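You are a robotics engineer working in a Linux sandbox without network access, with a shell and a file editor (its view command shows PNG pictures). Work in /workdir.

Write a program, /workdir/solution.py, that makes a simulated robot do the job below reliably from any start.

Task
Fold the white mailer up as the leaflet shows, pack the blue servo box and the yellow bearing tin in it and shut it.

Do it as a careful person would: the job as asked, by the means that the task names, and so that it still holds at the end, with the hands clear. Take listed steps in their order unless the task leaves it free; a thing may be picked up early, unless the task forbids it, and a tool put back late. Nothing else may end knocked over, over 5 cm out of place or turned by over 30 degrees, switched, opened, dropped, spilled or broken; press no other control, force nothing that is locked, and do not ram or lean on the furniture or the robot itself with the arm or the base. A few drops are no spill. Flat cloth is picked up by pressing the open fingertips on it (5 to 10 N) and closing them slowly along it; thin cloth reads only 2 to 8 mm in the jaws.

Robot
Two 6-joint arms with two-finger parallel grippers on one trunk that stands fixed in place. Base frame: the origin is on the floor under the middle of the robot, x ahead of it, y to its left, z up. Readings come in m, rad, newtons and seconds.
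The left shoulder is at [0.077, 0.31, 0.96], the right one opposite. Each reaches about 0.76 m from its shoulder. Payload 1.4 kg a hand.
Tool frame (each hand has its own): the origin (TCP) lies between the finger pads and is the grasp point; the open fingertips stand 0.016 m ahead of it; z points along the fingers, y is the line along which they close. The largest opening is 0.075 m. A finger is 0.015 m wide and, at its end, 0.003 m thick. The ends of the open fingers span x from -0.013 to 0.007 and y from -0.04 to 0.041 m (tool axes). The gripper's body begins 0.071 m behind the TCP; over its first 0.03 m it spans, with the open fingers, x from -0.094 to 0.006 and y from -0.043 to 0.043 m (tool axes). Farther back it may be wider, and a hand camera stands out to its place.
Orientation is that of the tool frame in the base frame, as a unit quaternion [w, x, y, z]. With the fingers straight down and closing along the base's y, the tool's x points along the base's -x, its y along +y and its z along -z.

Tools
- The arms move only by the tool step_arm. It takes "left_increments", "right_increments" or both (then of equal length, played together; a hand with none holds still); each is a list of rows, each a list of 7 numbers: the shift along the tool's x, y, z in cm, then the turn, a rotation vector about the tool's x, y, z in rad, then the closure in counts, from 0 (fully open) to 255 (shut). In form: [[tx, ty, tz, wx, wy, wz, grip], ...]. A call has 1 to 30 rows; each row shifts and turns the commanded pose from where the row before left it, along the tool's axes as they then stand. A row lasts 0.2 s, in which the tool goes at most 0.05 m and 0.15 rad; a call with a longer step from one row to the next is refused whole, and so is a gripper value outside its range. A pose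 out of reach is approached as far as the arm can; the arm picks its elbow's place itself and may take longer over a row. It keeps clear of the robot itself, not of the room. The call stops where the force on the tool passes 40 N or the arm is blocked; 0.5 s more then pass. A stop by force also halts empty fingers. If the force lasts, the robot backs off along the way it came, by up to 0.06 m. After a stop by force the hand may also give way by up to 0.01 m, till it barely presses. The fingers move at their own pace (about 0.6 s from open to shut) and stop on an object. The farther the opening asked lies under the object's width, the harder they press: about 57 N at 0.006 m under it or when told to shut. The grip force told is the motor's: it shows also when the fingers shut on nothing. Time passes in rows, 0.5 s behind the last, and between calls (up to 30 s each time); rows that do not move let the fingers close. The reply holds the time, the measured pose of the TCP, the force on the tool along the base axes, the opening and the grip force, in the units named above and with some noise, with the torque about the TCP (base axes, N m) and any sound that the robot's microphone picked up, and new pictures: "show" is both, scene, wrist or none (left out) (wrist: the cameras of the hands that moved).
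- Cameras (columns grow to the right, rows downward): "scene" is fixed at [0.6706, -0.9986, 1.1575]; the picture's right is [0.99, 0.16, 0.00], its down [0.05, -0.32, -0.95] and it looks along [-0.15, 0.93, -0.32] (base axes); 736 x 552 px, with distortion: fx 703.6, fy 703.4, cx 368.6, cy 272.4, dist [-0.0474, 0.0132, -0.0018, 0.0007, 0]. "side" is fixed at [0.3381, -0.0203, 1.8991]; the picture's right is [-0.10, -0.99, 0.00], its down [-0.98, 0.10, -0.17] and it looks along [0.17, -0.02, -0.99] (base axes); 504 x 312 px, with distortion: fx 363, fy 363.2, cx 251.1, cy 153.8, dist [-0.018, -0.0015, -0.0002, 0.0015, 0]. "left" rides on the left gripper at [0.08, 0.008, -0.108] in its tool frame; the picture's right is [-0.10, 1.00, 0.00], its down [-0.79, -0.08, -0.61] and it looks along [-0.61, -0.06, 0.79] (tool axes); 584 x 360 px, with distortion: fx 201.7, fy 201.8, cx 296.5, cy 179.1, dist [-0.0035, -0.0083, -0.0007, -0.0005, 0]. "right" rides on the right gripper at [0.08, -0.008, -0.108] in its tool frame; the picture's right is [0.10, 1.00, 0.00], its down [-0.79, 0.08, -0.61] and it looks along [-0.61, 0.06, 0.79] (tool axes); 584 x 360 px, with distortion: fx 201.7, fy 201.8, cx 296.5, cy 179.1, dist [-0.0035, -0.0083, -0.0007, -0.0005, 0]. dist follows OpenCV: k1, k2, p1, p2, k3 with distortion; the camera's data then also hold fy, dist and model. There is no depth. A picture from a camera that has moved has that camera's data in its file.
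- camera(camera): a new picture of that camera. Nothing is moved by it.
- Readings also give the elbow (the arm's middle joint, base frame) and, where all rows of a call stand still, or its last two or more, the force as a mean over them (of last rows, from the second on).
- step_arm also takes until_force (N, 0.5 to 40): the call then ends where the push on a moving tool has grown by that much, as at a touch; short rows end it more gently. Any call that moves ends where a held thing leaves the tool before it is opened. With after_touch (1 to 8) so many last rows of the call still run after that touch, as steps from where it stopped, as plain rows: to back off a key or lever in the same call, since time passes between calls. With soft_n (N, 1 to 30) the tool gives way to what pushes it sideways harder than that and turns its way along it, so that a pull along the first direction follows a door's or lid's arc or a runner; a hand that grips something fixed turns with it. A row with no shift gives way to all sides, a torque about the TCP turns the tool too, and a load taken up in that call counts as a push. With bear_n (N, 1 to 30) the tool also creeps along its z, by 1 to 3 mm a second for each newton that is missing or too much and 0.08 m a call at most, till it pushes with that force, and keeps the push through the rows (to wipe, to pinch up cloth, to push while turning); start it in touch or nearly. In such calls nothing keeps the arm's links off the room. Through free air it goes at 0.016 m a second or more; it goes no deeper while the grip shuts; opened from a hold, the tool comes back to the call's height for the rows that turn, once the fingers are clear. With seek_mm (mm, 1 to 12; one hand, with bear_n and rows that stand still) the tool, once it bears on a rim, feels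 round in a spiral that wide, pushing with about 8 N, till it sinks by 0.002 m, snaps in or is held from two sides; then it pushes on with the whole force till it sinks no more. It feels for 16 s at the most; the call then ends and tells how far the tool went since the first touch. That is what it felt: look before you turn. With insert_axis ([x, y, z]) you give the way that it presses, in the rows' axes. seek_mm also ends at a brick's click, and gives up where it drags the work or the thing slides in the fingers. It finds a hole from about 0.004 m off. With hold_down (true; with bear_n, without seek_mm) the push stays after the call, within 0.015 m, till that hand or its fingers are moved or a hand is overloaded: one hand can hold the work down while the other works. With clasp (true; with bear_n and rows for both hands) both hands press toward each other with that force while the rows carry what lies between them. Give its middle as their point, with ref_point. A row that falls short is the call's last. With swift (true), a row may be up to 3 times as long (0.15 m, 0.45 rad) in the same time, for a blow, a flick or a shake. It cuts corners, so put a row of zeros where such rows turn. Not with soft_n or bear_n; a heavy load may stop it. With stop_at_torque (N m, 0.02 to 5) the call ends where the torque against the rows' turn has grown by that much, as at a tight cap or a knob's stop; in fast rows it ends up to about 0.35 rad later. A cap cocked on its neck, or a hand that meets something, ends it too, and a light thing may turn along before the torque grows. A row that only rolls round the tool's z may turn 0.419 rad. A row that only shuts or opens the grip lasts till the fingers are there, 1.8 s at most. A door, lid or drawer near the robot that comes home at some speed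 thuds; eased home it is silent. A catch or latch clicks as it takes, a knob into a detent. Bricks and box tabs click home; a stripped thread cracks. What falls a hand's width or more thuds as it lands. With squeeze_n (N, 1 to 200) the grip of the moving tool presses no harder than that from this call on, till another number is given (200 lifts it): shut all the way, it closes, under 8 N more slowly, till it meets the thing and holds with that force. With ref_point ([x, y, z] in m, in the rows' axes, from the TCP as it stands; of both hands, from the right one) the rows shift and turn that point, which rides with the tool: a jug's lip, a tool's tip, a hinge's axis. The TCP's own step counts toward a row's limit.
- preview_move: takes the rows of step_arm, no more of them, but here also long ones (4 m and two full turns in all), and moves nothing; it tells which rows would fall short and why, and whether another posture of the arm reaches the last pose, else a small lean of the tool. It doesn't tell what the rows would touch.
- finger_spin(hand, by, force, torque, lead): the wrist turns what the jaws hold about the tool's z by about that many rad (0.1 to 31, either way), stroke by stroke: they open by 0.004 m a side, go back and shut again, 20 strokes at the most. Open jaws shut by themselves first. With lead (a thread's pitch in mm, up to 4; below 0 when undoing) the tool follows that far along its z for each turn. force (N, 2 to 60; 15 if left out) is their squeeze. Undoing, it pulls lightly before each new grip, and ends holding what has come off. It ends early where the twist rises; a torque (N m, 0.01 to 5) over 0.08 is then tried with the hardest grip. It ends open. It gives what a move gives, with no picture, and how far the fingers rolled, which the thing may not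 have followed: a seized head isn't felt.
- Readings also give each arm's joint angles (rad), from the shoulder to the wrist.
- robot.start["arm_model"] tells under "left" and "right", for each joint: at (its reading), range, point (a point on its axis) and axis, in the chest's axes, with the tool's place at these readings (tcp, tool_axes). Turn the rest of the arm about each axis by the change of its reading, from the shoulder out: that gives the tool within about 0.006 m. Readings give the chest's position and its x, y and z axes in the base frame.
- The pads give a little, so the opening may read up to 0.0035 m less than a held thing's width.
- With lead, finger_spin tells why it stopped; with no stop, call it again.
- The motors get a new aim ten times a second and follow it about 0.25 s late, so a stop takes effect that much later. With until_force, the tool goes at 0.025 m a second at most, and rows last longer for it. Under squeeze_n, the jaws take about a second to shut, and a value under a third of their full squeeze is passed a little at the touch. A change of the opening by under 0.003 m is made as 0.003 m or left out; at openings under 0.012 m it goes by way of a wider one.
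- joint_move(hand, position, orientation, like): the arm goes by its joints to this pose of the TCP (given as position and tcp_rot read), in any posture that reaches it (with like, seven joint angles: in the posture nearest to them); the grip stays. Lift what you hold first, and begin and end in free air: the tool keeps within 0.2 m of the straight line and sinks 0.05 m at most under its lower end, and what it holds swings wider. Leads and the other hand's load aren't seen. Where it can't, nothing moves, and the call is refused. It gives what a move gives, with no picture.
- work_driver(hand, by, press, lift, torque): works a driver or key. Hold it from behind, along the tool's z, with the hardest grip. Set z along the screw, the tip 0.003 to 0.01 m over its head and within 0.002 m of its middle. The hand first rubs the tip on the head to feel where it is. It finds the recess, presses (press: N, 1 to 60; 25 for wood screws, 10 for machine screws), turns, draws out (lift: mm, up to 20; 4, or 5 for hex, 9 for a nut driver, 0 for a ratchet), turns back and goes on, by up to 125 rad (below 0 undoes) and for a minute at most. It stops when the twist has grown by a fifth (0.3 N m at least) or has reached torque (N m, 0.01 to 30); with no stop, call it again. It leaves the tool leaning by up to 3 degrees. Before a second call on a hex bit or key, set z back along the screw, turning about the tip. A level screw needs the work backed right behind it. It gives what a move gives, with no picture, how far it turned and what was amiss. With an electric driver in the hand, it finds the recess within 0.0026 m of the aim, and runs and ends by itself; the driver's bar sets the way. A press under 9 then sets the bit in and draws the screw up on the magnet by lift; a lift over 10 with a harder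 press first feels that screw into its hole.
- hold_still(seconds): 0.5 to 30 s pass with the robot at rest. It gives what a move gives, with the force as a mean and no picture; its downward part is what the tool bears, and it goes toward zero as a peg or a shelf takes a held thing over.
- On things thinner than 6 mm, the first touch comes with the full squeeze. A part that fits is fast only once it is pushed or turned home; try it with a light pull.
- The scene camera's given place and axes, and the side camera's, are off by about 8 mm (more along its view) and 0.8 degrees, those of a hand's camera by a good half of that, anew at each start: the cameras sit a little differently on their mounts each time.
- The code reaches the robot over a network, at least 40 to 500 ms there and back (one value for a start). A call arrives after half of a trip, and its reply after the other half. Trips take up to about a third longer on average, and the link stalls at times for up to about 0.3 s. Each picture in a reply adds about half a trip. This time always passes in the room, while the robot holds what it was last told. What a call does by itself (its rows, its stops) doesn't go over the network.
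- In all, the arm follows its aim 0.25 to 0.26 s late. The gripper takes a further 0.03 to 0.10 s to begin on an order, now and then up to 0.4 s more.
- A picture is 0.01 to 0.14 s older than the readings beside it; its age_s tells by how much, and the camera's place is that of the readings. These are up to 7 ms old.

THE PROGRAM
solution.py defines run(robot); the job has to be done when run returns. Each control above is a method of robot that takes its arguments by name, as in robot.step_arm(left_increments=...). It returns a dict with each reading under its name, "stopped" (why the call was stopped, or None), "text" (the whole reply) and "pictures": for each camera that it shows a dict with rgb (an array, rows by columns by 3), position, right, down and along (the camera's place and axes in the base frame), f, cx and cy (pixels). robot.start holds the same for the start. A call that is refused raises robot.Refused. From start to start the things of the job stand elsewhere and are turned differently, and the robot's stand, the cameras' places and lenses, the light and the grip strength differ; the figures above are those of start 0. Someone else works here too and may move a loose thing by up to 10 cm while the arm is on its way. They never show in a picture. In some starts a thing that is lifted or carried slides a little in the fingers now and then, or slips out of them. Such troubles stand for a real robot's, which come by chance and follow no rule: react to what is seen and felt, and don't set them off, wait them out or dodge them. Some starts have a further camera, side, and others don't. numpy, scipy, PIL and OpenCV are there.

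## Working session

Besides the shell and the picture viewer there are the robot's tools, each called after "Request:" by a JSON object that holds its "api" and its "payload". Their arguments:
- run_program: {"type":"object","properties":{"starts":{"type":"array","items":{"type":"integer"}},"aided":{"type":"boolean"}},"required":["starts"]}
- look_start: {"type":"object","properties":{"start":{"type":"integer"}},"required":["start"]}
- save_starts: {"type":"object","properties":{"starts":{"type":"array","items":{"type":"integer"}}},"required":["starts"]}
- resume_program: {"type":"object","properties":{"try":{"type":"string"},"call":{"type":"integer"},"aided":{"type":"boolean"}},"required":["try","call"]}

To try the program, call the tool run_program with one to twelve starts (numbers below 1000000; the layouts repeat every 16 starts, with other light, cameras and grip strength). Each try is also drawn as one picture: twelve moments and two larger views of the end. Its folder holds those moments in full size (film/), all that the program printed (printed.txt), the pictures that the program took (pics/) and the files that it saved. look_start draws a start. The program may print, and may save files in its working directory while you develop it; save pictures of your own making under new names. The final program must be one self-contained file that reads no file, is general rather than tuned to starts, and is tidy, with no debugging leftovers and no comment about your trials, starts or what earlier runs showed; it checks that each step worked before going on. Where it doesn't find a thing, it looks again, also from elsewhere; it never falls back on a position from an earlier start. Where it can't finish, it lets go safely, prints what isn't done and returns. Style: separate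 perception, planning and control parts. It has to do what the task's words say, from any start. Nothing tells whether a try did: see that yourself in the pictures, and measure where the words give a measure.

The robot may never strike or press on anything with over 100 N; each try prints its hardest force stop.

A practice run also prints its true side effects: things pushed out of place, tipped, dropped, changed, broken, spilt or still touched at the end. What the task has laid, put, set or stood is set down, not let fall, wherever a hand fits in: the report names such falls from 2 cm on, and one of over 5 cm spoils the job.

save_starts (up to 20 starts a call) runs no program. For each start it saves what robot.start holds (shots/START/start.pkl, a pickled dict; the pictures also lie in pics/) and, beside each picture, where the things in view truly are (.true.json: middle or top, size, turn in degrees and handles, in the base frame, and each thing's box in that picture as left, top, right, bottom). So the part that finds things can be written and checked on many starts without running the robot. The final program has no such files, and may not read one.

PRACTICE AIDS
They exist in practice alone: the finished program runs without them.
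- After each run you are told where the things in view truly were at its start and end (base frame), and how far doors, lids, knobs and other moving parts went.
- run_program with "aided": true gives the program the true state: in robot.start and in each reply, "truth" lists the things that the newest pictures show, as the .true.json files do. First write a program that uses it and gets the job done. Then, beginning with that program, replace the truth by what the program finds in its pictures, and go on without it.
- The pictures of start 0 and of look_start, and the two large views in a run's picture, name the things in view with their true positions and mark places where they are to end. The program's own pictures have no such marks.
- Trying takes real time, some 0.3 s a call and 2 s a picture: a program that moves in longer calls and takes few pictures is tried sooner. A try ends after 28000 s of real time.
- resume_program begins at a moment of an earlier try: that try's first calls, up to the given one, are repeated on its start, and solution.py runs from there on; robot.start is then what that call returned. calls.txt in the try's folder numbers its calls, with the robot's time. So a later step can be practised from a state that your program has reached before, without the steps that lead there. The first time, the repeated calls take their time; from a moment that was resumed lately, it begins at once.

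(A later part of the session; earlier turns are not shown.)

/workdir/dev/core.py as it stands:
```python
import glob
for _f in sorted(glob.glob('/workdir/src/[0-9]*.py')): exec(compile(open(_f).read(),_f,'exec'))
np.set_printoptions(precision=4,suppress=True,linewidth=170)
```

```bash
cd /workdir; cat src/30_mailer.py; cat src/60_control.py; cat src/50_planning.py
```

```text
# ======================================================================================
# The mailer: its die line in mm, from the middle of the floor, x right, y toward the lid
# ======================================================================================

BOARD = 0.003


def mirrored(outline):
    return [(-x, y) for x, y in outline[::-1]]


def both_halves(half):
    return list(half) + mirrored(half)


def flipped(outline):
    return [(x, -y) for x, y in outline[::-1]]


EAR = [(95, 60.3), (144.7, 60.3), (147.9, 63.5), (147.9, 98.7), (124, 112.3), (95, 114.6)]
WING = [(87.3, 118.7), (101, 122), (112.2, 130.3), (124.7, 143.9), (137.8, 165.2),
        (137.8, 202.2), (87.3, 219.6)]
TUCK = [(83.4, 225.3), (83.4, 258.5), (80.8, 267.5), (73.3, 275.2), (63.5, 277.8)]
NOTCH = [(0, -106), (7.5, -108.5), (11.5, -116.8)]

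# name: (parent, a point on the crease, the crease's direction, outline anticlockwise)
PANELS = {
    "floor": (None, None, None, both_halves([(98.3, -56.5), (98.3, 56.5)])),
    "front wall": ("floor", (0, -56.5), (-1, 0),
                   mirrored(NOTCH[1:]) + NOTCH + [(95, -116.8), (95, -56.5), (-95, -56.5),
                                                  (-95, -116.8)]),
    "back wall": ("floor", (0, 56.5), (1, 0), both_halves([(95, 56.5), (95, 115.5)])),
    "lid": ("back wall", (0, 115.5), (1, 0), both_halves([(87.3, 115.5), (87.3, 225.3)])),
    "tuck flap": ("lid", (0, 225.3), (1, 0), both_halves(TUCK)),
}
for _hand, _s in SIDE.items():
    for _name, _parent, _crease, _outline in (
        ("front ear", "front wall", 95, flipped(EAR)),
        ("back ear", "back wall", 95, EAR),
        ("lid wing", "lid", 87.3, WING),
        ("outer wall", "floor", 98.3, [(98.3, -58.3), (157.3, -58.3), (157.3, 58.3), (98.3, 58.3)]),
        ("wall top", f"{_hand} outer wall", 157.3,
         [(157.3, -54.4), (164.2, -54.4), (164.2, 54.4), (157.3, 54.4)]),
        ("inner wall", f"{_hand} wall top", 164.2,
         [(164.2, -54.4), (222.8, -51.6), (222.8, 51.6), (164.2, 54.4)]),
    ):
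        PANELS[f"{_hand} {_name}"] = (_parent, (_s * _crease, 0), (0, -_s),
                                      _outline if _s > 0 else mirrored(_outline))
CREASES = [name for name in PANELS if name != "floor"]


def panel_poses(angles):
    """For each panel the transform from the flat blank to its folded place."""
    poses = {"floor": np.eye(4)}
    for name in CREASES:
        parent, point, direction, _ = PANELS[name]
        hinge = np.append(mm(*point), BOARD / 2)
        R = rot_exp(np.append(direction, 0) * angles.get(name, 0.0))
        poses[name] = poses[parent] @ pose(hinge - R @ hinge, R)
    return poses


def blank_mask(x, y):
    """Which of these places (m) the flat blank covers."""
    image = np.zeros((1200, 1200), np.uint8)
    for *_, outline in PANELS.values():
        cv2.fillPoly(image, [np.round(np.array(outline) * 2 + 600).astype(np.int32)], 1)
    return map_coordinates(image, [y * 2000 + 600, x * 2000 + 600], order=0) > 0


def blank_rim(step=4.0):
    """Points on the outer rim of the flat blank's upper face, and their outward normals."""
    points, normals = [], []
    for *_, outline in PANELS.values():
        for a, b in zip(np.array(outline), np.roll(outline, -1, 0)):
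            length = np.linalg.norm(b - a)
            count = int(length / step) if length > 9 else 0
            for t in (np.arange(count) + 0.5) / max(count, 1):
                points.append((a + t * (b - a)) / 1000)
                normals.append([(b[1] - a[1]) / length, (a[0] - b[0]) / length])
    points, normals = np.array(points), np.array(normals)
    outside = ~blank_mask(*(points + 0.005 * normals).T)
    at_tab = (abs(points[:, 0]) > 0.22) & (abs(abs(points[:, 1]) - 0.03) < 0.014)
    keep = outside & ~at_tab
    return (np.column_stack([points[keep], np.full(keep.sum(), BOARD)]),
            np.column_stack([normals[keep], np.zeros(keep.sum())]))




def crease_frame(name, angles=None):
    """A frame on a crease, in its parent's under side: x along it, y out over the unfolded flap."""
    parent, point, direction, _ = PANELS[name]
    frame = pose(mm(*point, 0), rot_z(np.arctan2(direction[1], direction[0])))
    return panel_poses(angles or {})[parent] @ frame


# ======================================================================================
# Control
# ======================================================================================

def read_pose(reply, hand):
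    w, x, y, z = reply[f"{hand}_tcp_rot"]
    return pose(reply[f"{hand}_position"], Rotation.from_quat([x, y, z, w]).as_matrix())


class Hands:
    """Moves both hands in true poses, making up for the joints' errors and friction."""

    ROWS_PER_CALL = 30

    def __init__(self, robot):
        self.robot, self.reply = robot, robot.start
        self.cameras = list(robot.start["pictures"])
        self.arms, self.command, self.goal, self.aim, self.heading = {}, {}, {}, {}, {}
        for hand in HANDS:
            tool = read_pose(self.reply, hand)
            seat = inverse(tool) @ View(robot.start["pictures"][hand]).pose
            self.arms[hand] = ArmModel(hand, seat)
            self.command[hand] = tool
            self.goal[hand] = Way(tool, self.reply[f"{hand}_gripper_width"])
            self.aim[hand], self.heading[hand] = self.joints(hand), np.zeros(6)
        self.friction = {hand: JOINT_FRICTION.copy() for hand in HANDS}
        self.fixed = {}

    def joints(self, hand):
        return backward(hand, read_pose(self.reply, hand))

    def tool(self, hand):
        """Where the hand truly is."""
        q = self.joints(hand)
        flex = JOINT_FLEX * joint_load(hand, q, self.goal[hand].push)
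        return self.arms[hand].tool(q - flex, self.heading[hand])

    def width(self, hand):
        return self.reply[f"{hand}_gripper_width"]

    def recalibrated(self):
        """Restate the hands' goals after their models have changed."""
        for hand in HANDS:
            self.goal[hand].tool = self.arms[hand].tool(self.aim[hand], self.heading[hand])

    def look(self, camera):
        view = View(self.robot.camera(camera=camera)["pictures"][camera])
        if camera in HANDS:
            view.pose = self.tool(camera) @ self.arms[camera].camera_in_tool()
        elif camera in self.fixed:
            view.pose = self.fixed[camera]
        return view

    def _rows(self, hand, way):
        """The increments that take the command to one point of a way."""
        arm = self.arms[hand]
        q = arm.joints(way.tool, self.heading[hand])
        if joint_room(q) < -0.02:
            raise Unfinished(f"the {hand} hand cannot reach {np.round(way.tool[:3, 3], 3)}")
        self.heading[hand] = np.clip(self.heading[hand] + (q - self.aim[hand]) / 0.002, -1, 1)
        self.aim[hand], self.goal[hand] = q, way
        lead = self.friction[hand] * self.heading[hand]
        lead += joint_load(hand, q, way.push) * (1 / JOINT_STIFFNESS + JOINT_FLEX)
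        return self._row_to(hand, q + lead)

    def _row_to(self, hand, q):
        target = forward(hand, np.clip(q, JOINT_LOW + 0.003, JOINT_HIGH - 0.003))
        step = inverse(self.command[hand]) @ target
        shift, turn = step[:3, 3], rot_log(step[:3, :3])
        part = min(1, 0.048 / (np.linalg.norm(shift) + 1e-9), 0.145 / (np.linalg.norm(turn) + 1e-9))
        self.command[hand] = self.command[hand] @ nudge(part * np.concatenate([shift, turn]))
        closure = int(round(255 * np.clip(1 - self.goal[hand].opening / OPENING, 0, 1)))
        return [*map(float, 100 * part * shift), *map(float, part * turn), closure]

    def _send(self, rows, **options):
        self.reply = self.robot.step_arm(**{f"{h}_increments": r for h, r in rows.items()}, **options)
        if self.reply["stopped"] or "out of reach" in self.reply["text"]:
            for hand in HANDS if self.reply["stopped"] else rows:
                self.command[hand] = read_pose(self.reply, hand)
                self.aim[hand], self.heading[hand] = self.joints(hand), np.zeros(6)
                self.goal[hand] = Way(self.tool(hand), self.goal[hand].opening)
            return False
        return True

    def move(self, ways, **options):
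        """Take the hands along their ways together; false if the robot stopped short.

        ways: {hand: a pose, a Way or a list of them}.
        """
        ways = {h: [w if isinstance(w, Way) else Way(w) for w in (v if isinstance(v, list) else [v])]
                for h, v in ways.items()}
        dense = {hand: [self.goal[hand]] for hand in ways}
        for k in range(max(map(len, ways.values()))):
            legs = {h: (dense[h][-1], v[k] if k < len(v) else dense[h][-1]) for h, v in ways.items()}
            paths = {hand: self._path(hand, *leg) for hand, leg in legs.items()}
            count = max(self._row_count(paths[hand], *leg) for hand, leg in legs.items())
            rest = max(v[k].rest for v in ways.values() if k < len(v))
            for hand, (a, b) in legs.items():
                opening = a.opening if b.opening is None else b.opening
                dense[hand] += [Way(paths[hand](t), opening, a.push + t * (b.push - a.push))
                                for t in [*(np.arange(1, count + 1) / count)] + [1] * rest]
        dense = {hand: way[1:] for hand, way in dense.items()}
        for hand, way in dense.items():
            for point in way:
                if not self.arms[hand].reaches(point.tool, -0.02):
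                    raise Unfinished(f"the {hand} hand cannot reach {np.round(point.tool[:3, 3], 3)}")
        for first in range(0, len(next(iter(dense.values()))), self.ROWS_PER_CALL):
            rows = {hand: [self._rows(hand, point) for point in way[first:first + self.ROWS_PER_CALL]]
                    for hand, way in dense.items()}
            if not self._send(rows, **options):
                return False
        return True

    def _path(self, hand, a, b):
        """The poses along a leg: straight where it is slow, else evenly by the joints."""
        if b.step < Way.FREE:
            return lambda t: blend(a.tool, b.tool, t)
        first, last = backward(hand, a.tool), backward(hand, b.tool)
        return lambda t: b.tool if t == 1 else forward(hand, first + t * (last - first))

    @staticmethod
    def _row_count(path, a, b):
        tools = [path(t) for t in np.linspace(0, 1, 5)]
        shift, turn = 4 * np.max([gap(*pair) for pair in zip(tools, tools[1:])], 0)
        rows = max(shift / b.step, turn / min(0.125, 6 * b.step), np.linalg.norm(b.push - a.push) / 6)
        return max(1, int(np.ceil(rows - 1e-3)))

# ======================================================================================
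# Planning
# ======================================================================================

class Way:
    """A point on a hand's way: its true pose, opening (m) and the push (N) it is to give.

    The step is the longest row (m) on the leg that leads there; rest is rows spent there.
    """

    FREE = 0.03

    def __init__(self, tool, opening=None, push=(0, 0, 0), step=FREE, rest=0):
        self.tool, self.opening, self.push = tool, opening, np.asarray(push, float)
        self.step, self.rest = step, rest


UP = np.array([0.0, 0.0, 1.0])
HAND_CORNERS = np.array([mm(x, y, z) for xs, ys, zs in (((105,), (-20, 20), (-96, -129)),
                                                        ((-94, 8), (-48, 48), (-54, -84)),
                                                        ((-74, -14), (-28, 28), (-120, -160, -200)))
                         for x in xs for y in ys for z in zs])
SHELF_X, SHELF_Z = 0.16, 0.905


def leaning(bearing, lean, roll=0):
    """Tool axes with the fingers leaning toward a bearing; unrolled, the camera trails (degrees)."""
    return rot_z(rad(bearing)) @ rot_y(-rad(lean)) @ DOWN @ rot_z(rad(roll))


def tip_at(point, R):
    """The tool's pose with the middle of the fingertips at a point."""
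    return pose(point - R @ TIP, R)


def tip_drop(R, opening=0.0):
    """How far the fingertips' lowest corner lies under their middle."""
    return 0.0063 * abs(R[2, 0]) + (0.004 + opening / 2) * abs(R[2, 1])


def ease(arm, tools):
    """How freely an arm takes these poses: from 1 on, clear of its joints' ends and the trunk."""
    worst = np.inf
    for tool in tools:
        tool = getattr(tool, "tool", tool)
        corners = apply(tool, HAND_CORNERS)
        body = np.maximum(corners[:, 0] - SHELF_X, corners[:, 2] - SHELF_Z).min()
        worst = min(worst, joint_room(arm.joints(tool)) / 0.08, body / 0.025)
        if worst < 0:
            break
    return worst


def first_free(arm, plans):
    """The first of these ways that the arm takes freely, else the freest; and its ease."""
    best = (None, -np.inf)
    for plan in plans:
        score = ease(arm, plan)
        if score > best[1]:
            best = (plan, score)
        if score >= 1:
            break
    return best


# Nooks in the flat blank's rim: a fingertip's place in them, the way out, how well they hold it.
NOOKS = [(mm(side * x, y, 0), unit([side * out_x, out_y, 0]), cone) for side in (1, -1)
         for x, y, out_x, out_y, cone in ((154, 63, 1, 1, 70), (154, -63, 1, -1, 70),
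                                          (110, 121, 1, 0.3, 65), (90, 227, 1, 0.8, 60))]
NOOKS.append((mm(0, -116, 0), unit([0, -1, 0]), 38))
CAGES = [(a, b) for a in NOOKS for b in NOOKS if a is not b
         and unit(a[0] - b[0]) @ a[1] > np.cos(rad(a[2])) and unit(b[0] - a[0]) @ b[1] > np.cos(rad(b[2]))]


def cage_way(start, end, nook, opposite, R):
    """A fingertip goes down into a nook of the blank, takes it along and leaves it."""
    blanks = [blend(start, end, t) for t in np.linspace(0, 1, 7)]
    spots = np.array([apply(T, nook[0]) for T in blanks]) + UP * tip_drop(R)
    inward = np.array([T[:3, :3] @ unit(opposite[0] - nook[0]) for T in blanks])
    onward = np.gradient(spots, axis=0)
    onward /= np.linalg.norm(onward, axis=1)[:, None] + 0.002
    beside = spots[0] + 0.015 * start[:3, :3] @ nook[1]
    leave = 0.007 * end[:3, :3] @ nook[1]

    def at(spot, push=(0, 0, 0), **pace):
        return Way(tip_at(spot, R), 0, push, **pace)

    return [at(beside + 0.06 * UP), at(beside + 0.025 * UP), at(beside, -2 * UP, step=0.008, rest=1),
            at(spots[0], 2.6 * inward[0] - 2 * UP, step=0.006, rest=1),
            *[at(spots[k], inward[k] + 1.6 * onward[k] - 2 * UP, step=0.012) for k in range(7)],
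            at(spots[-1], inward[-1] - 2 * UP, rest=1),
            at(spots[-1] + leave + 0.002 * UP, step=0.004),
            at(spots[-1] + 2 * leave + 0.06 * UP, step=0.02)]


def plan_slide(arms, blank, goal, table_edge):
    """Ways for both hands that slide the blank as far toward a goal as one stroke can."""
    turn = gap(blank, goal)[1]
    for part in np.array([1, 0.7, 0.5, 0.3, 0.15]) * min(1, rad(65) / (turn + 1e-9)):
        end, choices = blend(blank, goal, part), []
        for cage in CAGES:
            spots = np.array([apply(blend(blank, end, t), [nook[0] for nook in cage]) for t in (0, 0.5, 1)])
            if spots[..., 0].min() < table_edge + 0.022 or (spots[:, 0, 1] - spots[:, 1, 1]).min() < 0.14:
                continue
            ways, cost = {}, sum(70 - nook[2] for nook in cage) / 200 + 0.05 * unit(cage[0][1] + cage[1][1] + UP)[1]**2
            for hand, nook, opposite, spot in zip(HANDS, cage, cage[::-1], spots[1]):
                bearing = deg(np.arctan2(*(spot - arm_root(hand))[1::-1]))
                ways[hand], score = first_free(arms[hand], (
                    cage_way(blank, end, nook, opposite, leaning(bearing, lean, roll * SIDE[hand]))
                    for lean in (0, 7, 14, 20) for roll in (0, 45, -45, 80, -80)))
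                cost += 1 + ways[hand][0].tool[2, 2] if score >= 1 else np.inf
            choices.append((cost, ways))
        if choices and min(cost for cost, _ in choices) < np.inf:
            return min(choices, key=lambda choice: choice[0])[1], end
    raise Unfinished("the blank lies where the hands cannot slide it")


def pinch_way(crease, along, width, tilt, flip, turn=48, press=13, behind=0.004):
    """One finger holds the blank down behind a crease while the other takes the flap's edge up.

    Returns the way down, the pinch and the way off.
    """
    opening = min(width + behind + 0.008, OPENING)
    R = rot_x(rad(-2.5)) @ rot_y(rad(tilt)) @ rot_z(np.pi * flip) @ DOWN
    down = tip_at(np.array([along, opening / 2 - behind, BOARD / 2 + 0.0063 * abs(R[2, 0])]), R)
    pivot = np.array([0, -behind - 0.004, BOARD])

    def at(height, turn, jaws, force, inward=0.0, **pace):
        turned = pose(pivot + UP * height) @ pose(R=rot_x(rad(turn))) @ pose(-pivot - [0, inward, 0])
        return Way(crease @ turned @ down, jaws, -force * UP, **pace)

    shut, bite = width - 0.02, (opening - width - behind) / 2
    return ([at(0.06, 0, opening, 0), at(0.025, 0, opening, 0), at(0, 0, opening, 1, step=0.008),
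             at(0, 0, opening, press, rest=1)],
            [at(0, 0, shut, press, bite, rest=4), at(0, turn, shut, press, bite, step=0.012)],
            [at(0, turn, OPENING, 3, step=0.02, rest=2), at(0.03, turn, OPENING, 0, step=0.02),
             at(0.07, turn / 2, OPENING, 0)])


def hold_way(box, spot, R, press=12):
    """A shut hand comes down on a flat panel and presses it to the table; and its way back."""
    R = box[:3, :3] @ R
    point = apply(box, mm(*spot, 3)) + UP * tip_drop(R)

    def at(height, force=0, **pace):
        return Way(tip_at(point + height * UP, R), 0, -force * UP, **pace)

    return ([at(0.08), at(0.025), at(0, 1, step=0.008), at(0, press, rest=1)],
            [at(0, 1), at(0.012, step=0.008), at(0.08)])


def round_crease(crease, along, radius, angle, behind):
    """A point behind a flap that stands at an angle (mm, degrees)."""
    return apply(crease, mm(along, 0, 1.5) + rot_x(rad(angle)) @ mm(0, radius, -behind))
```

```bash
cd /workdir; cat dev/harness.py; cat dev/mk dev/lg dev/mont.py; cat dev/x.py; echo; sed -n '/^def main/,$p' runs/038_start2/solution.py; cat dev/design.py
```

```text
# development only
import pickle,glob,os,time,traceback
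np.set_printoptions(precision=4,suppress=True,linewidth=170)
_LOG=open('log.txt','w');SHOTS=[]
def note(*a): print(*a,file=_LOG,flush=True)
SHORT=lambda n:''.join(w[0] for w in n.replace('white mailer ','').split()).upper()
class Spy:
    def __init__(s,robot): s.r=robot;s.start=robot.start;s.n=0;s.Refused=robot.Refused;s.last=robot.start;s.truth={};s.tag='';s._tr(robot.start)
    def _tr(s,r):
        t=r.get('truth')
        if isinstance(t,dict): t=t['things']
        s.fresh={x['name']:x for x in t or []};s.truth.update(s.fresh)
    def __getattr__(s,name):
        f=getattr(s.r,name)
        def g(**k):
            r=f(**k);s.n+=1;s._tr(r)
            if 'time_s' in r: s.last=r
            extra=[l for l in r['text'].split('\n') if l and not any(l.startswith(k) for k in('left_','right_','chest','time_s','left joints allow','right joints allow','taken','stops so far'))]
            if extra or r['stopped']: note('  #%d'%s.n,*[e.split('(the readings')[0].split('; the comm')[0] for e in extra or [r['stopped']]])
            return r
        return g
_look=Hands.look
def _look2(self,camera,tag=None):
    v=_look(self,camera);sp=self.robot
    SHOTS.append(dict(tag=f'{camera} {sp.tag if tag is None else tag} #{sp.n}',cam=camera,pic=dict(rgb=v.rgb,position=v.pose[:3,3],right=v.pose[:3,0],down=v.pose[:3,1],along=v.pose[:3,2],f=v.focal[0],fy=v.focal[1],cx=v.centre[0],cy=v.centre[1],dist=v.distortion),truth=dict(sp.fresh),tools={h:self.tool(h) for h in HANDS},widths={h:self.width(h) for h in HANDS},joints={h:self.joints(h) for h in HANDS},W=getattr(self,'W',None)))
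    return v
Hands.look=_look2
def true_frame(sp):
    m=sp.truth['white mailer'];return on_table(*m['centre'][:2],rad(m['yaw']))
def angles(sp,only=None):
    m=sp.truth.get('white mailer')
    if not m: return ''
    return ' '.join(f'{SHORT(n)}={t["now"]:.0f}' for n,t in sorted(sp.fresh.items()) if 'now' in t and (SHORT(n) in only.split() if only else abs(t['now'])>0.5))+f' @{m["centre"][0]*1000:.0f},{m["centre"][1]*1000:.0f},{m["yaw"]:.0f}'+(f' tilt {m["tilt"]}' if m.get('tilt') else '')
def checkpoint(hands,name,**state):
    sp=hands.robot;d={k:v for k,v in hands.__dict__.items() if k not in('robot','reply')}
    d['arms']={h:(a.seat,a.errors) for h,a in hands.arms.items()};d['goal']={h:w.__dict__ for h,w in hands.goal.items()}
    r=sp.hold_still(seconds=0.5);hands.reply=r
    pickle.dump(dict(h=d,state=state,n=sp.n,truth=sp.truth,name=name,key=(r['time_s'],r['left_position'],r['right_position'])),open(f'ck_{name}.pkl','wb'));note(f'CHECKPOINT {name} call {sp.n}')
def restore(sp):
    r=sp.start
    if r['time_s']==0: return None,None,None
    best=None
    for f in glob.glob('/workdir/runs/*/ck_*.pkl'):
        c=pickle.load(open(f,'rb'));k=c['key'];e=abs(k[0]-r['time_s'])*0.001+np.abs(np.r_[k[1],k[2]]-np.r_[r['left_position'],r['right_position']]).sum()-1e-14*os.path.getmtime(f)
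        if best is None or e<best[0]: best=(e,c,f)
    e,c,f=best;note('resumed',f,round(e,4))
    h=Hands.__new__(Hands);h.__dict__.update(c['h']);h.robot=sp;h.reply=r;sp.n=c['n'];sp.truth={**c['truth'],**sp.truth}
    for k in HANDS:
        a=ArmModel(k,h.arms[k][0]);a.errors=h.arms[k][1];h.arms[k]=a;h.goal[k]=Way(**h.goal[k])
    return h,c['name'],c['state']
def run(robot):
    sp=Spy(robot);t=time.time()
    try: main(sp)
    except Exception: note(traceback.format_exc()[-900:])
    finally:
        note('calls',sp.n,'real',round(time.time()-t));pickle.dump(SHOTS,open('shots.pkl','wb'))
#!/bin/bash
# dev/mk experiment.py : build a development solution.py
cd /workdir; cat src/[0-9]*.py dev/harness.py dev/xlib.py $1 > solution.py; python3 -m py_compile solution.py
#!/bin/bash
d=$(ls -d /workdir/runs/* | sort -V | tail -1); sed 's/  */ /g;s/\[ /[/g' $d/log.txt | cut -c1-${1:-200}
import sys,cv2,numpy as np,glob,pickle
def mont(ims,cols,w,out='/tmp/a.png',labels=None):
    h=max(int(i.shape[0]*w/i.shape[1]) for i in ims);T=[]
    for k,i in enumerate(ims):
        t=np.zeros((h,w,3),np.uint8);hh=int(i.shape[0]*w/i.shape[1]);t[:hh]=cv2.resize(i,(w,hh),interpolation=cv2.INTER_AREA if w<i.shape[1] else cv2.INTER_CUBIC)
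        if labels: cv2.putText(t,str(labels[k]),(4,16),0,0.5,(255,40,40),1,cv2.LINE_AA)
        T.append(t)
    while len(T)%cols: T.append(np.zeros_like(T[0]))
    cv2.imwrite(out,np.vstack([np.hstack(T[i:i+cols]) for i in range(0,len(T),cols)])[...,::-1])
def last(): return sorted(glob.glob('/workdir/runs/*'),key=lambda s:int(s.split('/')[-1].split('_')[0]))[-1]
if __name__=='__main__':
    S=pickle.load(open(last()+'/shots.pkl','rb'))
    idx=eval(sys.argv[3]) if len(sys.argv)>3 else range(len(S))
    mont([S[i]['pic']['rgb'] for i in idx],int(sys.argv[1]),int(sys.argv[2]),labels=[f'{i} {S[i]["tag"]}' for i in idx])
def main(sp):
    hands,name,S=begin(sp);B=truthB(hands);L='left';C=B@crease_frame('left outer wall');A={}
    def st(t): note(t,where(hands,L,C)[1:],round(hands.width(L)*1000),hands.reply['left_gripper_force'],angles(sp,'LOW LWT LIW FW BW').split('@')[0])
    enter,rise,over,home,off=roll_way(B,L)
    hands.move({L:over[:5]},squeeze_n=12);st('over')
    for cyc in range(3):
        hands.move({L:jaws(B,L,(-9,25),0,0,(0,-3),rest=3)},squeeze_n=12);st('sq12')
        hands.move({L:jaws(B,L,(-7,25),-15,0,(0,-8),rest=2)});st('turn')
        hands.move({L:jaws(B,L,(-5,25),-15,0,(0,-8),rest=4)},squeeze_n=30);st('sq30')
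        if hands.width(L)<.012: break
        hands.move({L:jaws(B,L,(-17,30),5,40,(0,0),rest=3)});st('relax')
    hands.look('left')
    hands.move({L:off});st('off');hands.look('left')
    checkpoint(hands,'lside',B=B)

def main(sp):
    hands,name,S=begin(sp);B=truthB(hands);L='left';C=B@crease_frame('left outer wall');A={}
    def st(t): note(t,where(hands,L,C),round(hands.width(L)*1000),hands.reply['left_gripper_force'],angles(sp,'LOW LWT LIW FW BW LFE LBE'))
    at=(28,42,20);p=[sweep(B,'front wall',A,60,th,50,7,at,f) for th,f in((55,0),(80,.6),(97,1))]
    hands.move({L:[W(B,(-130,-100,110),leaning(*at)),up(p[0],.05),*p]});st('fw');sp.hold_still(seconds=3)
    hands.move({L:[p[1],p[0],up(p[0],.05),W(B,(-190,-20,120),leaning(10,50,-50))]});st('')
    p=[sweep(B,'back wall',A,-65,th,124,8,(0,60,-85),f,step=.02) for th,f in((58,0),(80,.3),(97,.5))]
    hands.move({L:[W(B,(-190,120,110),leaning(0,55,-85)),*p]});st('bw');sp.hold_still(seconds=3)
    hands.move({L:[p[1],p[0],W(B,(-190,120,110),leaning(0,55,-85),step=.025)]});st('')
    enter,rise,over,home,off=roll_way(B,L)
    hands.move({L:enter+rise},squeeze_n=12);st('risen')
    checkpoint(hands,'risen',B=B)
    for k,w in enumerate(over):
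        hands.move({L:w});st('over')
    hands.look('left')
    hands.move({L:home},squeeze_n=25);st('home');hands.look('left')
    hands.move({L:off});st('off');hands.look('left')
    checkpoint(hands,'lside',B=B)
"""offline clearance checks"""
from core import *
from scipy.spatial import cKDTree
def _ring(x0,x1,y0,y1,s,d=5):
    nx,ny=max(2,int(abs(x1-x0)/d)+1),max(2,int(abs(y1-y0)/d)+1)
    X,Y=np.linspace(x0,x1,nx),np.linspace(y0,y1,ny)
    return [(x,y,s) for x in X for y in(y0,y1)]+[(x,y,s) for x in(x0,x1) for y in Y]
_S=[0,10,25,50,66,75];_X=[-6,-13,-26,-52,-94,-94];_T=[4,5,9,20,25,25]
FINGER=np.array([p for s in np.arange(0,76,3) for p in _ring(np.interp(s,_S,_X),6.5,0,np.interp(s,_S,_T),s,4)],float)
BODY=[p for s in(70,77,85,92,100) for p in _ring(-94,8,-48,48,s,7)]+[(x,y,s) for s in(70,100) for x in range(-90,8,10) for y in range(-40,41,10)]
BODY+=[(-44+30*np.cos(a),30*np.sin(a),s) for s in range(100,215,9) for a in np.arange(0,6.28,.3)]
BODY+=[p for s in(112,120,128,137,145) for p in _ring(72,105,-20,20,s,7)]+[p for s in(122,138) for p in _ring(-15,72,-10,10,s,7)]
BODY=np.array(BODY,float)
def _tool(P): return np.c_[P[:,0],P[:,1],16-P[:,2]]/1000
def cloud(hand,T,w):
    "world points, distance from the tip"
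    F=np.vstack([FINGER*[1,s,1]+[0,s*w*500,0] for s in(1,-1)]);P=np.vstack([F,BODY]);out=[apply(T,_tool(P))];s=[P[:,2]]
    q=backward(hand,T);_,pts,ax=arm_chain(hand,q)
    out5=ax[4]*-SIDE[hand]
    for a,b,r in((pts[4]+0.03*out5,pts[4]+0.10*out5,.034),(pts[4]+0.06*out5,pts[3],.034),(pts[3],pts[2],.036)):
        u=unit(b-a);v=unit(np.cross(u,[.3,.2,1]));c=np.array([a+t*(b-a)+r*(np.cos(k)*v+np.sin(k)*np.cross(u,v)) for t in np.linspace(0,1,int(np.linalg.norm(b-a)/.015)+2) for k in np.arange(0,6.28,.5)])
        out.append(c);s.append(np.full(len(c),300))
    return np.vstack(out),np.concatenate(s),joint_room(q)
def panel_dist(P,name,T):
    L=apply(inverse(T),P)*1000;O=np.array(PANELS[name][3],float);A=O;Bv=np.roll(O,-1,0)-O
    d=L[:,None,:2]-A;t=np.clip((d*Bv).sum(2)/((Bv**2).sum(1)+1e-9),0,1);e=np.linalg.norm(d-t[...,None]*Bv,axis=2).min(1)
    cross=((A[:,1]>L[:,None,1])!=(A[:,1]+Bv[:,1]>L[:,None,1]))&(L[:,None,0]<A[:,0]+Bv[:,0]*(L[:,None,1]-A[:,1])/(Bv[:,1]+1e-12))
    e[cross.sum(1)%2==1]=0
    return np.hypot(e,np.abs(L[:,2]-1.5))-1.5
def clearance(B,ang,tools,contact=(),tip=14):
    """tools {hand:(T,opening)}; contact: names that the fingertips may touch. Returns {what:mm}"""
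    poses=panel_poses({k:rad(v) for k,v in ang.items()});out={};C={}
    for h,(T,w) in tools.items():
        P,s,room=cloud(h,T,w);C[h]=P;out[h[0]+':reach']=deg(room)*3
        out[h[0]+':table']=(P[s>tip,2].min()-TABLE_Z)*1000
        out[h[0]+':shelf']=np.maximum(P[:,0]-0.16,np.maximum(P[:,2]-0.9,0.8-P[:,2])).min()*1000
        for n in PANELS:
            Tn=B@poses[n];O=np.array(PANELS[n][3]);c=apply(Tn,np.r_[O.mean(0),0]/1000)
            m=np.linalg.norm(P-c,axis=1)<np.linalg.norm(O-O.mean(0),axis=1).max()/1000+0.03
            if n in contact: m&=s>tip
            if m.any(): out[h[0]+':'+n]=panel_dist(P[m],n,Tn).min()+(4 if n in contact else 0)
    if len(C)==2: out['hands']=cKDTree(C['left']).query(C['right'],distance_upper_bound=0.06)[0].min()*1000-12
    return out
def worst(c,n=3,below=12): return ', '.join(f'{k} {v:.0f}' for k,v in sorted(c.items(),key=lambda kv:kv[1])[:n] if v<below)
def draw(B,ang,tools,size=420,span=0.62):
    poses=panel_poses({k:rad(v) for k,v in ang.items()});ims=[]
    for (u,v),c in(((0,1),(0,.04)),((0,2),(0,.2)),((1,2),(.04,.2))):
        im=np.full((size,size,3),255,np.uint8);px=lambda P:np.c_[size/2+(P[:,u]-c[0])*size/span,size/2-(P[:,v]-c[1])*size/span].astype(np.int32)
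        for h,(T,w) in tools.items():
            p=px(apply(inverse(B),cloud(h,T,w)[0]));p=p[((p>=0)&(p<size)).all(1)];im[p[:,1],p[:,0]]=(255,0,0) if h=='left' else (0,130,0)
        for n in PANELS: O=np.array(PANELS[n][3])/1000;cv2.polylines(im,[px(apply(poses[n],np.c_[O,np.full(len(O),.0015)]))],True,(0,0,0),1)
        ims.append(im)
    return np.hstack(ims)

def tilted(toward,t): return np.array([np.cos(rad(toward))*np.sin(rad(t)),np.sin(rad(toward))*np.sin(rad(t)),-np.cos(rad(t))])
def att(toward,t,roll=0):
    "fingers lean t toward the bearing; roll 0: camera side underneath (behind), +-90: camera level"
    return rot_z(rad(toward))@rot_y(-rad(t))@DOWN@rot_z(rad(roll))
def at(B,p,R,tip=TIP): return B@pose(mm(*p)-R@tip,R)
def P_(x,y=0,yaw=-90): return on_table(x,y,rad(yaw))
def search(f,*grids,n=5):
    import itertools
    out=[]
    for g in itertools.product(*grids):
        c={}
        for d in f(*g):
            for k,v in d.items(): c[k]=min(c.get(k,99),v)
            if min(c.values())<-15: break
        out.append((min(c.values()),g,worst(c,4,25)))
    for o in sorted(out,key=lambda o:-o[0])[:n]: print(round(o[0]),o[1],o[2])
def polar(along,r,th,off=0): return np.array([along,r*np.cos(rad(th))+off*np.sin(rad(th)),1.5+r*np.sin(rad(th))-off*np.cos(rad(th))])
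def cp(name,ang,along,r,th,off): return apply(crease_frame(name,{k:rad(v) for k,v in ang.items()}),polar(along,r,th,off)/1000)*1000
```

```bash
cd /workdir; cat src/10_geometry.py src/20_arm.py src/70_survey.py; ls start0/pics runs/039_start2 runs/039_start2/film
```

```text
import cv2
import numpy as np
from scipy.ndimage import gaussian_filter, map_coordinates
from scipy.optimize import least_squares
from scipy.spatial.transform import Rotation

# ======================================================================================
# Geometry
# ======================================================================================

rad, deg = np.radians, np.degrees
HANDS = ("left", "right")
SIDE = {"left": -1, "right": 1}
OTHER = {"left": "right", "right": "left"}
TABLE_Z = 0.74


class Unfinished(Exception):
    """The job cannot go on; the message says what is not done."""


def mm(*values):
    return np.array(values, float) / 1000


def unit(v):
    v = np.asarray(v, float)
    return v / np.linalg.norm(v)


def wrap(angle):
    return (angle + np.pi) % (2 * np.pi) - np.pi


def rot_x(a):
    c, s = np.cos(a), np.sin(a)
    return np.array([[1, 0, 0], [0, c, -s], [0, s, c]])


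def rot_y(a):
    c, s = np.cos(a), np.sin(a)
    return np.array([[c, 0, s], [0, 1, 0], [-s, 0, c]])


def rot_z(a):
    c, s = np.cos(a), np.sin(a)
    return np.array([[c, -s, 0], [s, c, 0], [0, 0, 1]])


def rot_exp(w):
    return cv2.Rodrigues(np.array(w, float))[0]


def rot_log(R):
    return Rotation.from_matrix(R).as_rotvec()


def pose(p=(0, 0, 0), R=None):
    """A 4 x 4 rigid transform."""
    T = np.eye(4)
    T[:3, 3] = p
    if R is not None:
        T[:3, :3] = R
    return T


def nudge(v):
    """The small transform given by a shift and a rotation vector."""
    return pose(v[:3], rot_exp(v[3:]))


def inverse(T):
    return pose(-T[:3, :3].T @ T[:3, 3], T[:3, :3].T)


def apply(T, points):
    return np.asarray(points) @ T[:3, :3].T + T[:3, 3]


def on_table(x, y, yaw):
    return pose((x, y, TABLE_Z), rot_z(yaw))


def yaw_of(T):
    return np.arctan2(T[1, 0], T[0, 0])


def gap(A, B):
    """Distance and angle between two poses."""
    return np.linalg.norm(A[:3, 3] - B[:3, 3]), np.linalg.norm(rot_log(A[:3, :3].T @ B[:3, :3]))


def blend(A, B, t):
    turn = rot_exp(t * rot_log(A[:3, :3].T @ B[:3, :3]))
    return pose(A[:3, 3] + t * (B[:3, 3] - A[:3, 3]), A[:3, :3] @ turn)


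def attitude(fingers, camera_side):
    """Tool axes from the way the fingers point and the side that the camera is on."""
    z = unit(fingers)
    x = unit(np.asarray(camera_side, float) - z * (z @ camera_side))
    return np.column_stack([x, np.cross(z, x), z])


# ======================================================================================
# Arm model
# ======================================================================================

DOWN = np.diag([-1.0, 1.0, -1.0])
JOINT_LOW = np.array([-2.583, -1.536, 0.39, -1.536, 0.035, -2.059])
JOINT_HIGH = np.array([3.019, 2.059, 3.054, 1.536, 3.107, 2.059])
JOINT_STIFFNESS = np.array([80.0, 80.0, 80.0, 10.0, 10.0, 10.0])
JOINT_FLEX = np.array([0.002, 0.002, 0.001, 0.008, 0.01, 0.008])
JOINT_FRICTION = rad(np.array([0.25, 0.65, 0.45, 0.4, 0.35, 0.35]))
UPPER_ARM, FOREARM, FOREARM_BEND = 0.264, np.hypot(0.245, 0.06), np.arctan2(0.06, 0.245)
WRIST_LINK = 0.074
WRIST_TO_TCP = mm(44, 0, 166.3)
TIP = mm(0, 0, 16)
OPENING = 0.075


def arm_root(hand):
    return np.array([0.06, -0.3 * SIDE[hand], 0.96])


def arm_chain(hand, q):
    """The TCP's pose, and a point on and the direction of each joint's axis."""
    s, root = SIDE[hand], arm_root(hand)
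    R1 = rot_z(s * q[0])
    shoulder = root + 0.02 * R1[:, 0]
    elbow = shoulder + UPPER_ARM * (R1 @ rot_y(q[1]))[:, 2]
    wrist = elbow + FOREARM * (R1 @ rot_y(q[1] + q[2] - FOREARM_BEND))[:, 2]
    R4 = R1 @ rot_y(q[1] + q[2] + q[3] - np.pi)
    centre = wrist - WRIST_LINK * R4[:, 2]
    R5 = R4 @ rot_x(-s * (q[4] - np.pi / 2))
    R = R5 @ rot_z(-s * q[5]) @ DOWN
    points = np.array([root, shoulder, elbow, wrist, centre, centre])
    axes = np.array([[0, 0, s], R1[:, 1], R1[:, 1], R1[:, 1], -s * R4[:, 0], -s * R5[:, 2]])
    return pose(centre + R @ WRIST_TO_TCP, R), points, axes


def forward(hand, q):
    return arm_chain(hand, q)[0]


def backward(hand, T):
    """Joint angles for a pose of the TCP; beyond reach the arm is stretched toward it."""
    s = SIDE[hand]
    centre = T[:3, 3] - T[:3, :3] @ WRIST_TO_TCP - arm_root(hand)
    swing = np.arctan2(centre[1], centre[0])
    M = rot_z(-swing) @ T[:3, :3] @ DOWN
    pitch, roll = np.arctan2(M[0, 2], M[2, 2]), np.arctan2(M[1, 0], M[1, 1])
    lean = -np.arcsin(np.clip(M[1, 2], -1, 1))
    r = np.hypot(centre[0], centre[1]) - 0.02 + WRIST_LINK * np.sin(pitch)
    z = centre[2] + WRIST_LINK * np.cos(pitch)
    cosine = (r * r + z * z - UPPER_ARM**2 - FOREARM**2) / (2 * UPPER_ARM * FOREARM)
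    bend = np.arccos(np.clip(cosine, -1, 1))
    q2 = np.arctan2(r, z) - np.arctan2(FOREARM * np.sin(bend), UPPER_ARM + FOREARM * np.cos(bend))
    q3 = bend + FOREARM_BEND
    return np.array([s * swing, q2, q3, pitch + np.pi - q2 - q3, np.pi / 2 - s * lean, -s * roll])


def joint_room(q):
    """The least distance of any joint from its end."""
    return min((q - JOINT_LOW).min(), (JOINT_HIGH - q).min())


def joint_load(hand, q, force):
    """The joint torques that exert a force with the fingertips."""
    tool, points, axes = arm_chain(hand, q)
    return np.cross(axes, apply(tool, TIP) - points) @ force


def weight_load(hand, q):
    """The joint torques from the arm's own weight."""
    T, points, axes = arm_chain(hand, q)
    masses = np.array([1.47, 0.98, 0.47, 0.4, 0.6])
    centres = np.array([(points[1] + points[2]) / 2, (points[2] + points[3]) / 2,
                        0.3 * points[3] + 0.7 * points[4],
                        points[4] + 0.03 * T[:3, 2], points[4] + 0.09 * T[:3, 2]])
    borne = np.arange(1, 6)[None, :] >= np.arange(6)[:, None]
    moment = ((centres[None] - points[:, None]) * (borne * masses)[..., None]).sum(1)
    return 9.81 * (axes[:, 1] * moment[:, 0] - axes[:, 0] * moment[:, 1])


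class ArmModel:
    """Where a hand and its camera truly are for given motor readings.

    The errors are rows of six: joint offsets, sag per newton metre, gain, the play in
    the gears, the place of the arm's root, and the camera's seat on the hand.
    """

    SPREAD = np.array([[0.03] * 6,
                       [0.001, 0.002, 0.002, 0.015, 0.015, 0.001],
                       [0.006] * 6,
                       [0.002, 0.001, 0.001, 0.001, 0.001, 0.001],
                       [0.004] * 3 + [0.004] * 3,
                       [0.007] * 3 + [0.008] * 3])
    MIDDLE = np.array([0.6, 1.0, 1.3, 0.9, np.pi / 2, 0.0])

    def __init__(self, hand, seat):
        self.hand, self.seat = hand, seat
        self.errors = np.zeros((6, 6))

    def _joint_error(self, q, heading, load=None):
        offset, sag, gain, play = self.errors[:4]
        load = weight_load(self.hand, q) if load is None else load
        return offset + sag * load + gain * (q - self.MIDDLE) + play * heading

    def _root(self):
        root = pose(arm_root(self.hand))
        return root @ nudge(self.errors[4]) @ inverse(root)

    def tool(self, q, heading=0.0, load=None):
        return self._root() @ forward(self.hand, q + self._joint_error(q, heading, load))

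    def camera_in_tool(self):
        return pose(self.errors[5, :3]) @ self.seat @ pose(R=rot_exp(self.errors[5, 3:]))

    def joints(self, T, heading=0.0):
        """The motor readings at which the TCP truly has this pose."""
        wanted = backward(self.hand, inverse(self._root()) @ T)
        q = wanted - self.errors[0]
        return wanted - self._joint_error(q, heading)

    def reaches(self, T, room=0.03):
        return joint_room(self.joints(T)) > room


def park_pose(hand):
    return pose((0.25, -0.40 * SIDE[hand], 0.96), DOWN)


def survey_poses(hand, blank, count, start):
    """Varied poses from which a hand's camera sees the blank, each reachable from the last."""
    chance = np.random.default_rng(0)
    middle = apply(blank, mm(0, 30, 0))
    poses, last = [], start
    for _ in range(20000):
        p = middle + [chance.uniform(-0.13, 0.08), chance.uniform(-0.13, 0.13), chance.uniform(0.06, 0.16)]
        bearing = np.arctan2(*(p - arm_root(hand))[1::-1])
        lean, swing = chance.uniform(-45, 20), chance.uniform(-45, 45)
        roll = chance.uniform(20, 95) * (-1)**len(poses)
        tool = pose(p, rot_z(bearing) @ rot_y(rad(lean)) @ rot_x(rad(swing)) @ rot_z(rad(roll)) @ DOWN)
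        eye, sight = apply(tool, mm(80, 0, -108)), tool[:3, :3] @ [-0.45, 0, 0.89]
        spot = eye + sight * (TABLE_Z - eye[2]) / min(sight[2], -0.1)
        low = apply(tool, [mm(-95, -70, -55), mm(-95, 70, -55), mm(100, 0, -110)])[:, 2].min()
        if sight[2] > -0.7 or np.linalg.norm(spot - middle) > 0.08 or low < TABLE_Z + 0.06 or p[0] > 0.52:
            continue
        if all(joint_room(backward(hand, blend(last, tool, t))) > 0.08 for t in np.linspace(0.1, 1, 10)):
            poses.append(tool)
            last = tool
            if len(poses) == count:
                break
    return poses


def survey(hands):
    """Find the flat blank and learn from it where hands and cameras truly are."""
    hands.move({hand: Way(park_pose(hand), OPENING) for hand in HANDS})
    fixed = {name: hands.look(name) for name in hands.cameras if name not in HANDS}
    blank, _ = search_blank(fixed.values())
    records, fingertips = [], {}
    for hand in HANDS:
        views, lags = [], []
        hover = pose((0.33, -0.2 * SIDE[hand], 0.9), DOWN)
        hands.move({hand: hover})
        for tool in survey_poses(hand, blank, 8, hover):
            hands.move({hand: Way(tool, rest=1)})
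            view = hands.look(hand)
            seen = Sighting(view, search_blank([view], blank)[0])
            views.append(view)
            if seen.count:
                records.append((hand, hands.joints(hand), hands.heading[hand].copy(), seen, 0))
            lags.append((backward(hand, hands.command[hand]) - hands.joints(hand)) * hands.heading[hand])
        hands.friction[hand] = (np.median(lags, 0) + JOINT_FRICTION) / 2
        note("friction", hand, np.round(deg(np.median(lags, 0)), 2), np.round(deg(np.std(lags, 0)), 2))
        fingertips[hand] = (views[0], find_fingertips(views, hands.arms[hand].seat))
        hands.move({hand: [hover, park_pose(hand)]})
    (blank,), misfits = calibrate(hands.arms, records, fingertips, [blank])
    note("misfits", np.round(misfits, 1))
    hands.recalibrated()
    for name, view in fixed.items():
        seen = Sighting(view, search_blank([view])[0])
        if seen.count:
            hands.fixed[name] = blank @ seen.camera
    return blank


runs/039_start2:
calls.txt
ck_lside.pkl
film
film.png
log.txt
pics
printed.txt
shots.pkl
solution.py

runs/039_start2/film:
00_320s.png
01_320s.png
02_338s.png
03_338s.png
04_338s.png
05_356s.png
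06_356s.png
07_374s.png
08_374s.png
09_374s.png
10_385s.png
11_385s.png

start0/pics:
000_left.json
000_left.png
000_right.json
000_right.png
000_scene.json
000_scene.png
000_side.json
000_side.png
```

View /workdir/runs/039_start2/film.png

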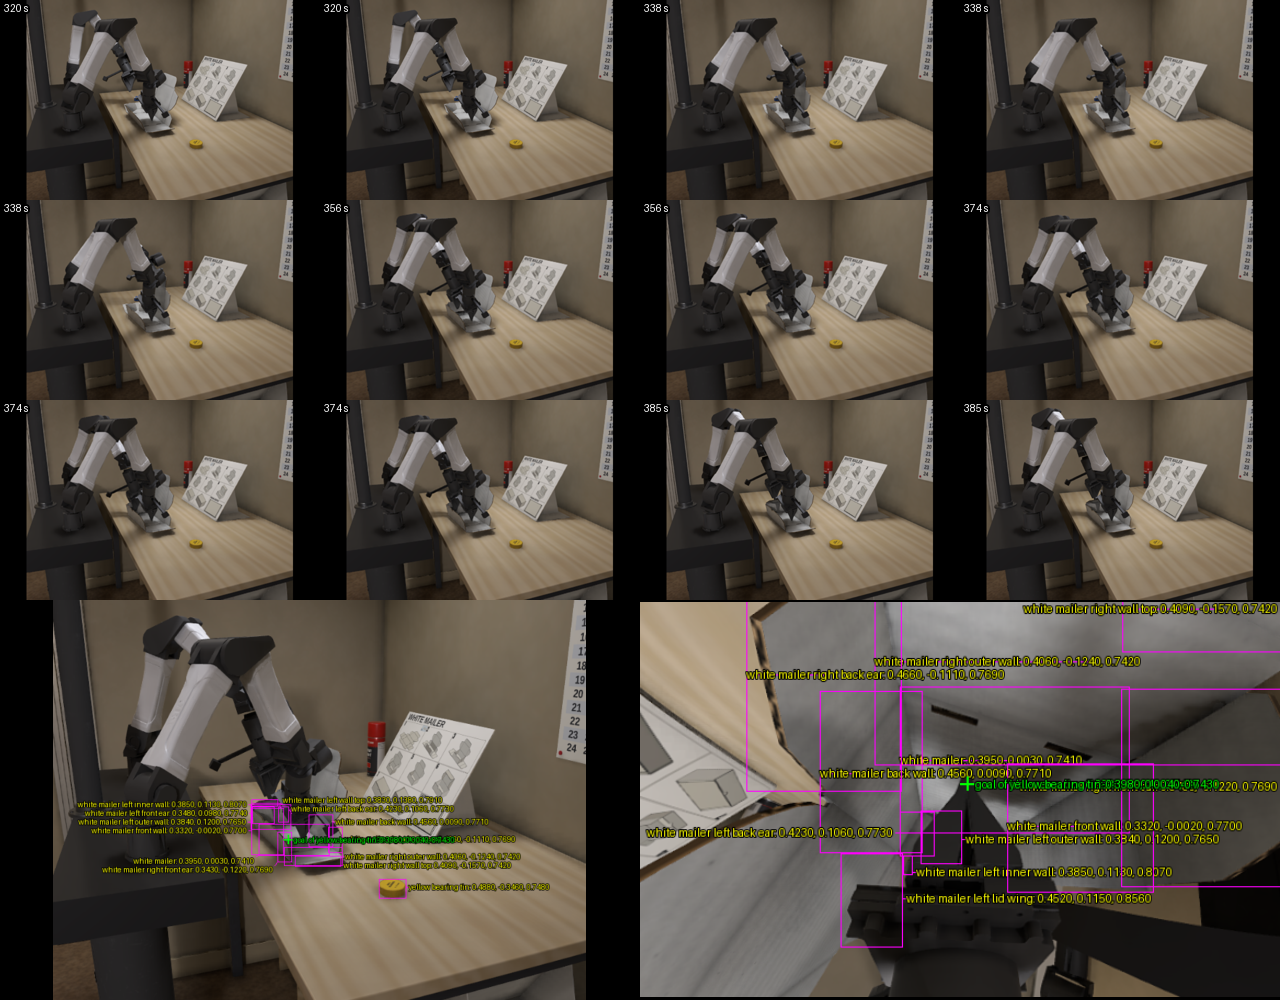

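```bash
cd /workdir; dev/lg; cat runs/038_start2/log.txt | cut -c1-200
```

```text
resumed /workdir/runs/038_start2/ck_risen.pkl 0.001
over [-15.9 34.6] 35 0.7 BW=77 FW=77 LIW=127 LOW=90 LWT=11 
sq12 [-13.8 32.9] 30 9.3 BW=77 FW=77 LIW=125 LOW=90 LWT=21 
turn [-9.3 31.1] 31 14.1 BW=78 FW=78 LIW=122 LOW=90 LWT=34 
sq30 [-6.7 31.4] 25 28.4 BW=79 FW=79 LIW=124 LOW=90 LWT=40 
relax [-16.2 30.2] 40 0.5 BW=79 FW=79 LIW=116 LOW=88 LWT=24 
sq12 [-10.4 25.2] 25 7.1 BW=79 FW=79 LIW=125 LOW=90 LWT=33 
turn [-3.3 23.7] 23 12.6 BW=80 FW=80 LIW=123 LOW=90 LWT=49 
sq30 [-0.6 24.2] 17 25.3 BW=80 FW=80 LIW=123 LOW=90 LWT=56 
relax [-16. 29.4] 40 0.4 BW=81 FW=80 LIW=106 LOW=88 LWT=34 
sq12 [-7.1 22.7] 16 6.1 BW=81 FW=80 LIW=124 LOW=90 LWT=46 
turn [-0.3 22.3] 17 14.8 BW=81 FW=81 LIW=121 LOW=90 LWT=58 
sq30 [-0.6 22.1] 17 29.5 BW=81 FW=81 LIW=122 LOW=90 LWT=58 
relax [-15.8 29.1] 40 0.7 BW=81 FW=81 LIW=103 LOW=87 LWT=38 
off [-2.3 84.4] 30 0.0 BW=81 FW=78 LIW=73 LOW=52 LWT=30 
CHECKPOINT lside call 160
calls 160 real 93
resumed /workdir/runs/036_start2/ck_lears.pkl 0.0006
fw [-56.9 -37.9  52.9] 0 0.0 BW=70 FW=92 LBE=77 LFE=82 LOW=0 LWT=-0 @397,4,-87
 [-19.2  92.2 119.9] 0 0.0 BW=70 FW=78 LFE=82 LIW=20 LWT=-0 @397,4,-87
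  #139 the right forearm leant on something, up to 4 N
bw [ 70.  -29.8 125.9] 0 0.0 BW=88 FW=78 LBE=77 @395,3,-85
 [120.7  93.8 112. ] 0 0.1 BW=81 FW=78 LBE=77 LFE=82 @394,3,-85
risen [-15.6   5.6  84.4] 60 0.5 BW=77 FW=77 LBE=86 LFE=86 LIW=36 LOW=78 LWT=8 @394,3,-85
CHECKPOINT risen call 143
over [-15.  -12.4  76. ] 64 1.5 BW=77 FW=77 LBE=88 LFE=88 LIW=41 LOW=86 LWT=11 @394,3,-85
over [-13.6 -19.2  64.9] 61 1.7 BW=77 FW=77 LBE=91 LFE=91 LIW=53 LOW=91 LWT=13 @394,3,-85
over [-13.6 -18.8  52.7] 56 0.1 BW=77 FW=77 LBE=92 LFE=92 LIW=82 LOW=91 LWT=14 @394,3,-85
over [-13.5 -20.7  43.4] 47 0.8 BW=77 FW=77 LBE=90 LFE=90 LIW=107 LOW=90 LWT=11 @394,3,-85
over [-13.4 -16.3  35.1] 33 3.7 BW=77 FW=77 LBE=90 LFE=90 LIW=128 LOW=90 LWT=11 @394,3,-85
over [-13.5 -14.   33.2] 29 12.7 BW=77 FW=77 LBE=90 LFE=90 LIW=126 LOW=90 LWT=20 @394,3,-85
home [-12.8 -10.5  32.8] 23 22.4 BW=78 FW=78 LBE=90 LFE=90 LIW=124 LOW=90 LWT=30 @394,3,-85
off [-14.2  -0.8  85.4] 30 0.1 BW=78 FW=78 LBE=82 LFE=82 LIW=81 LOW=64 LWT=13 @394,3,-85
CHECKPOINT lside call 155
calls 155 real 69
```

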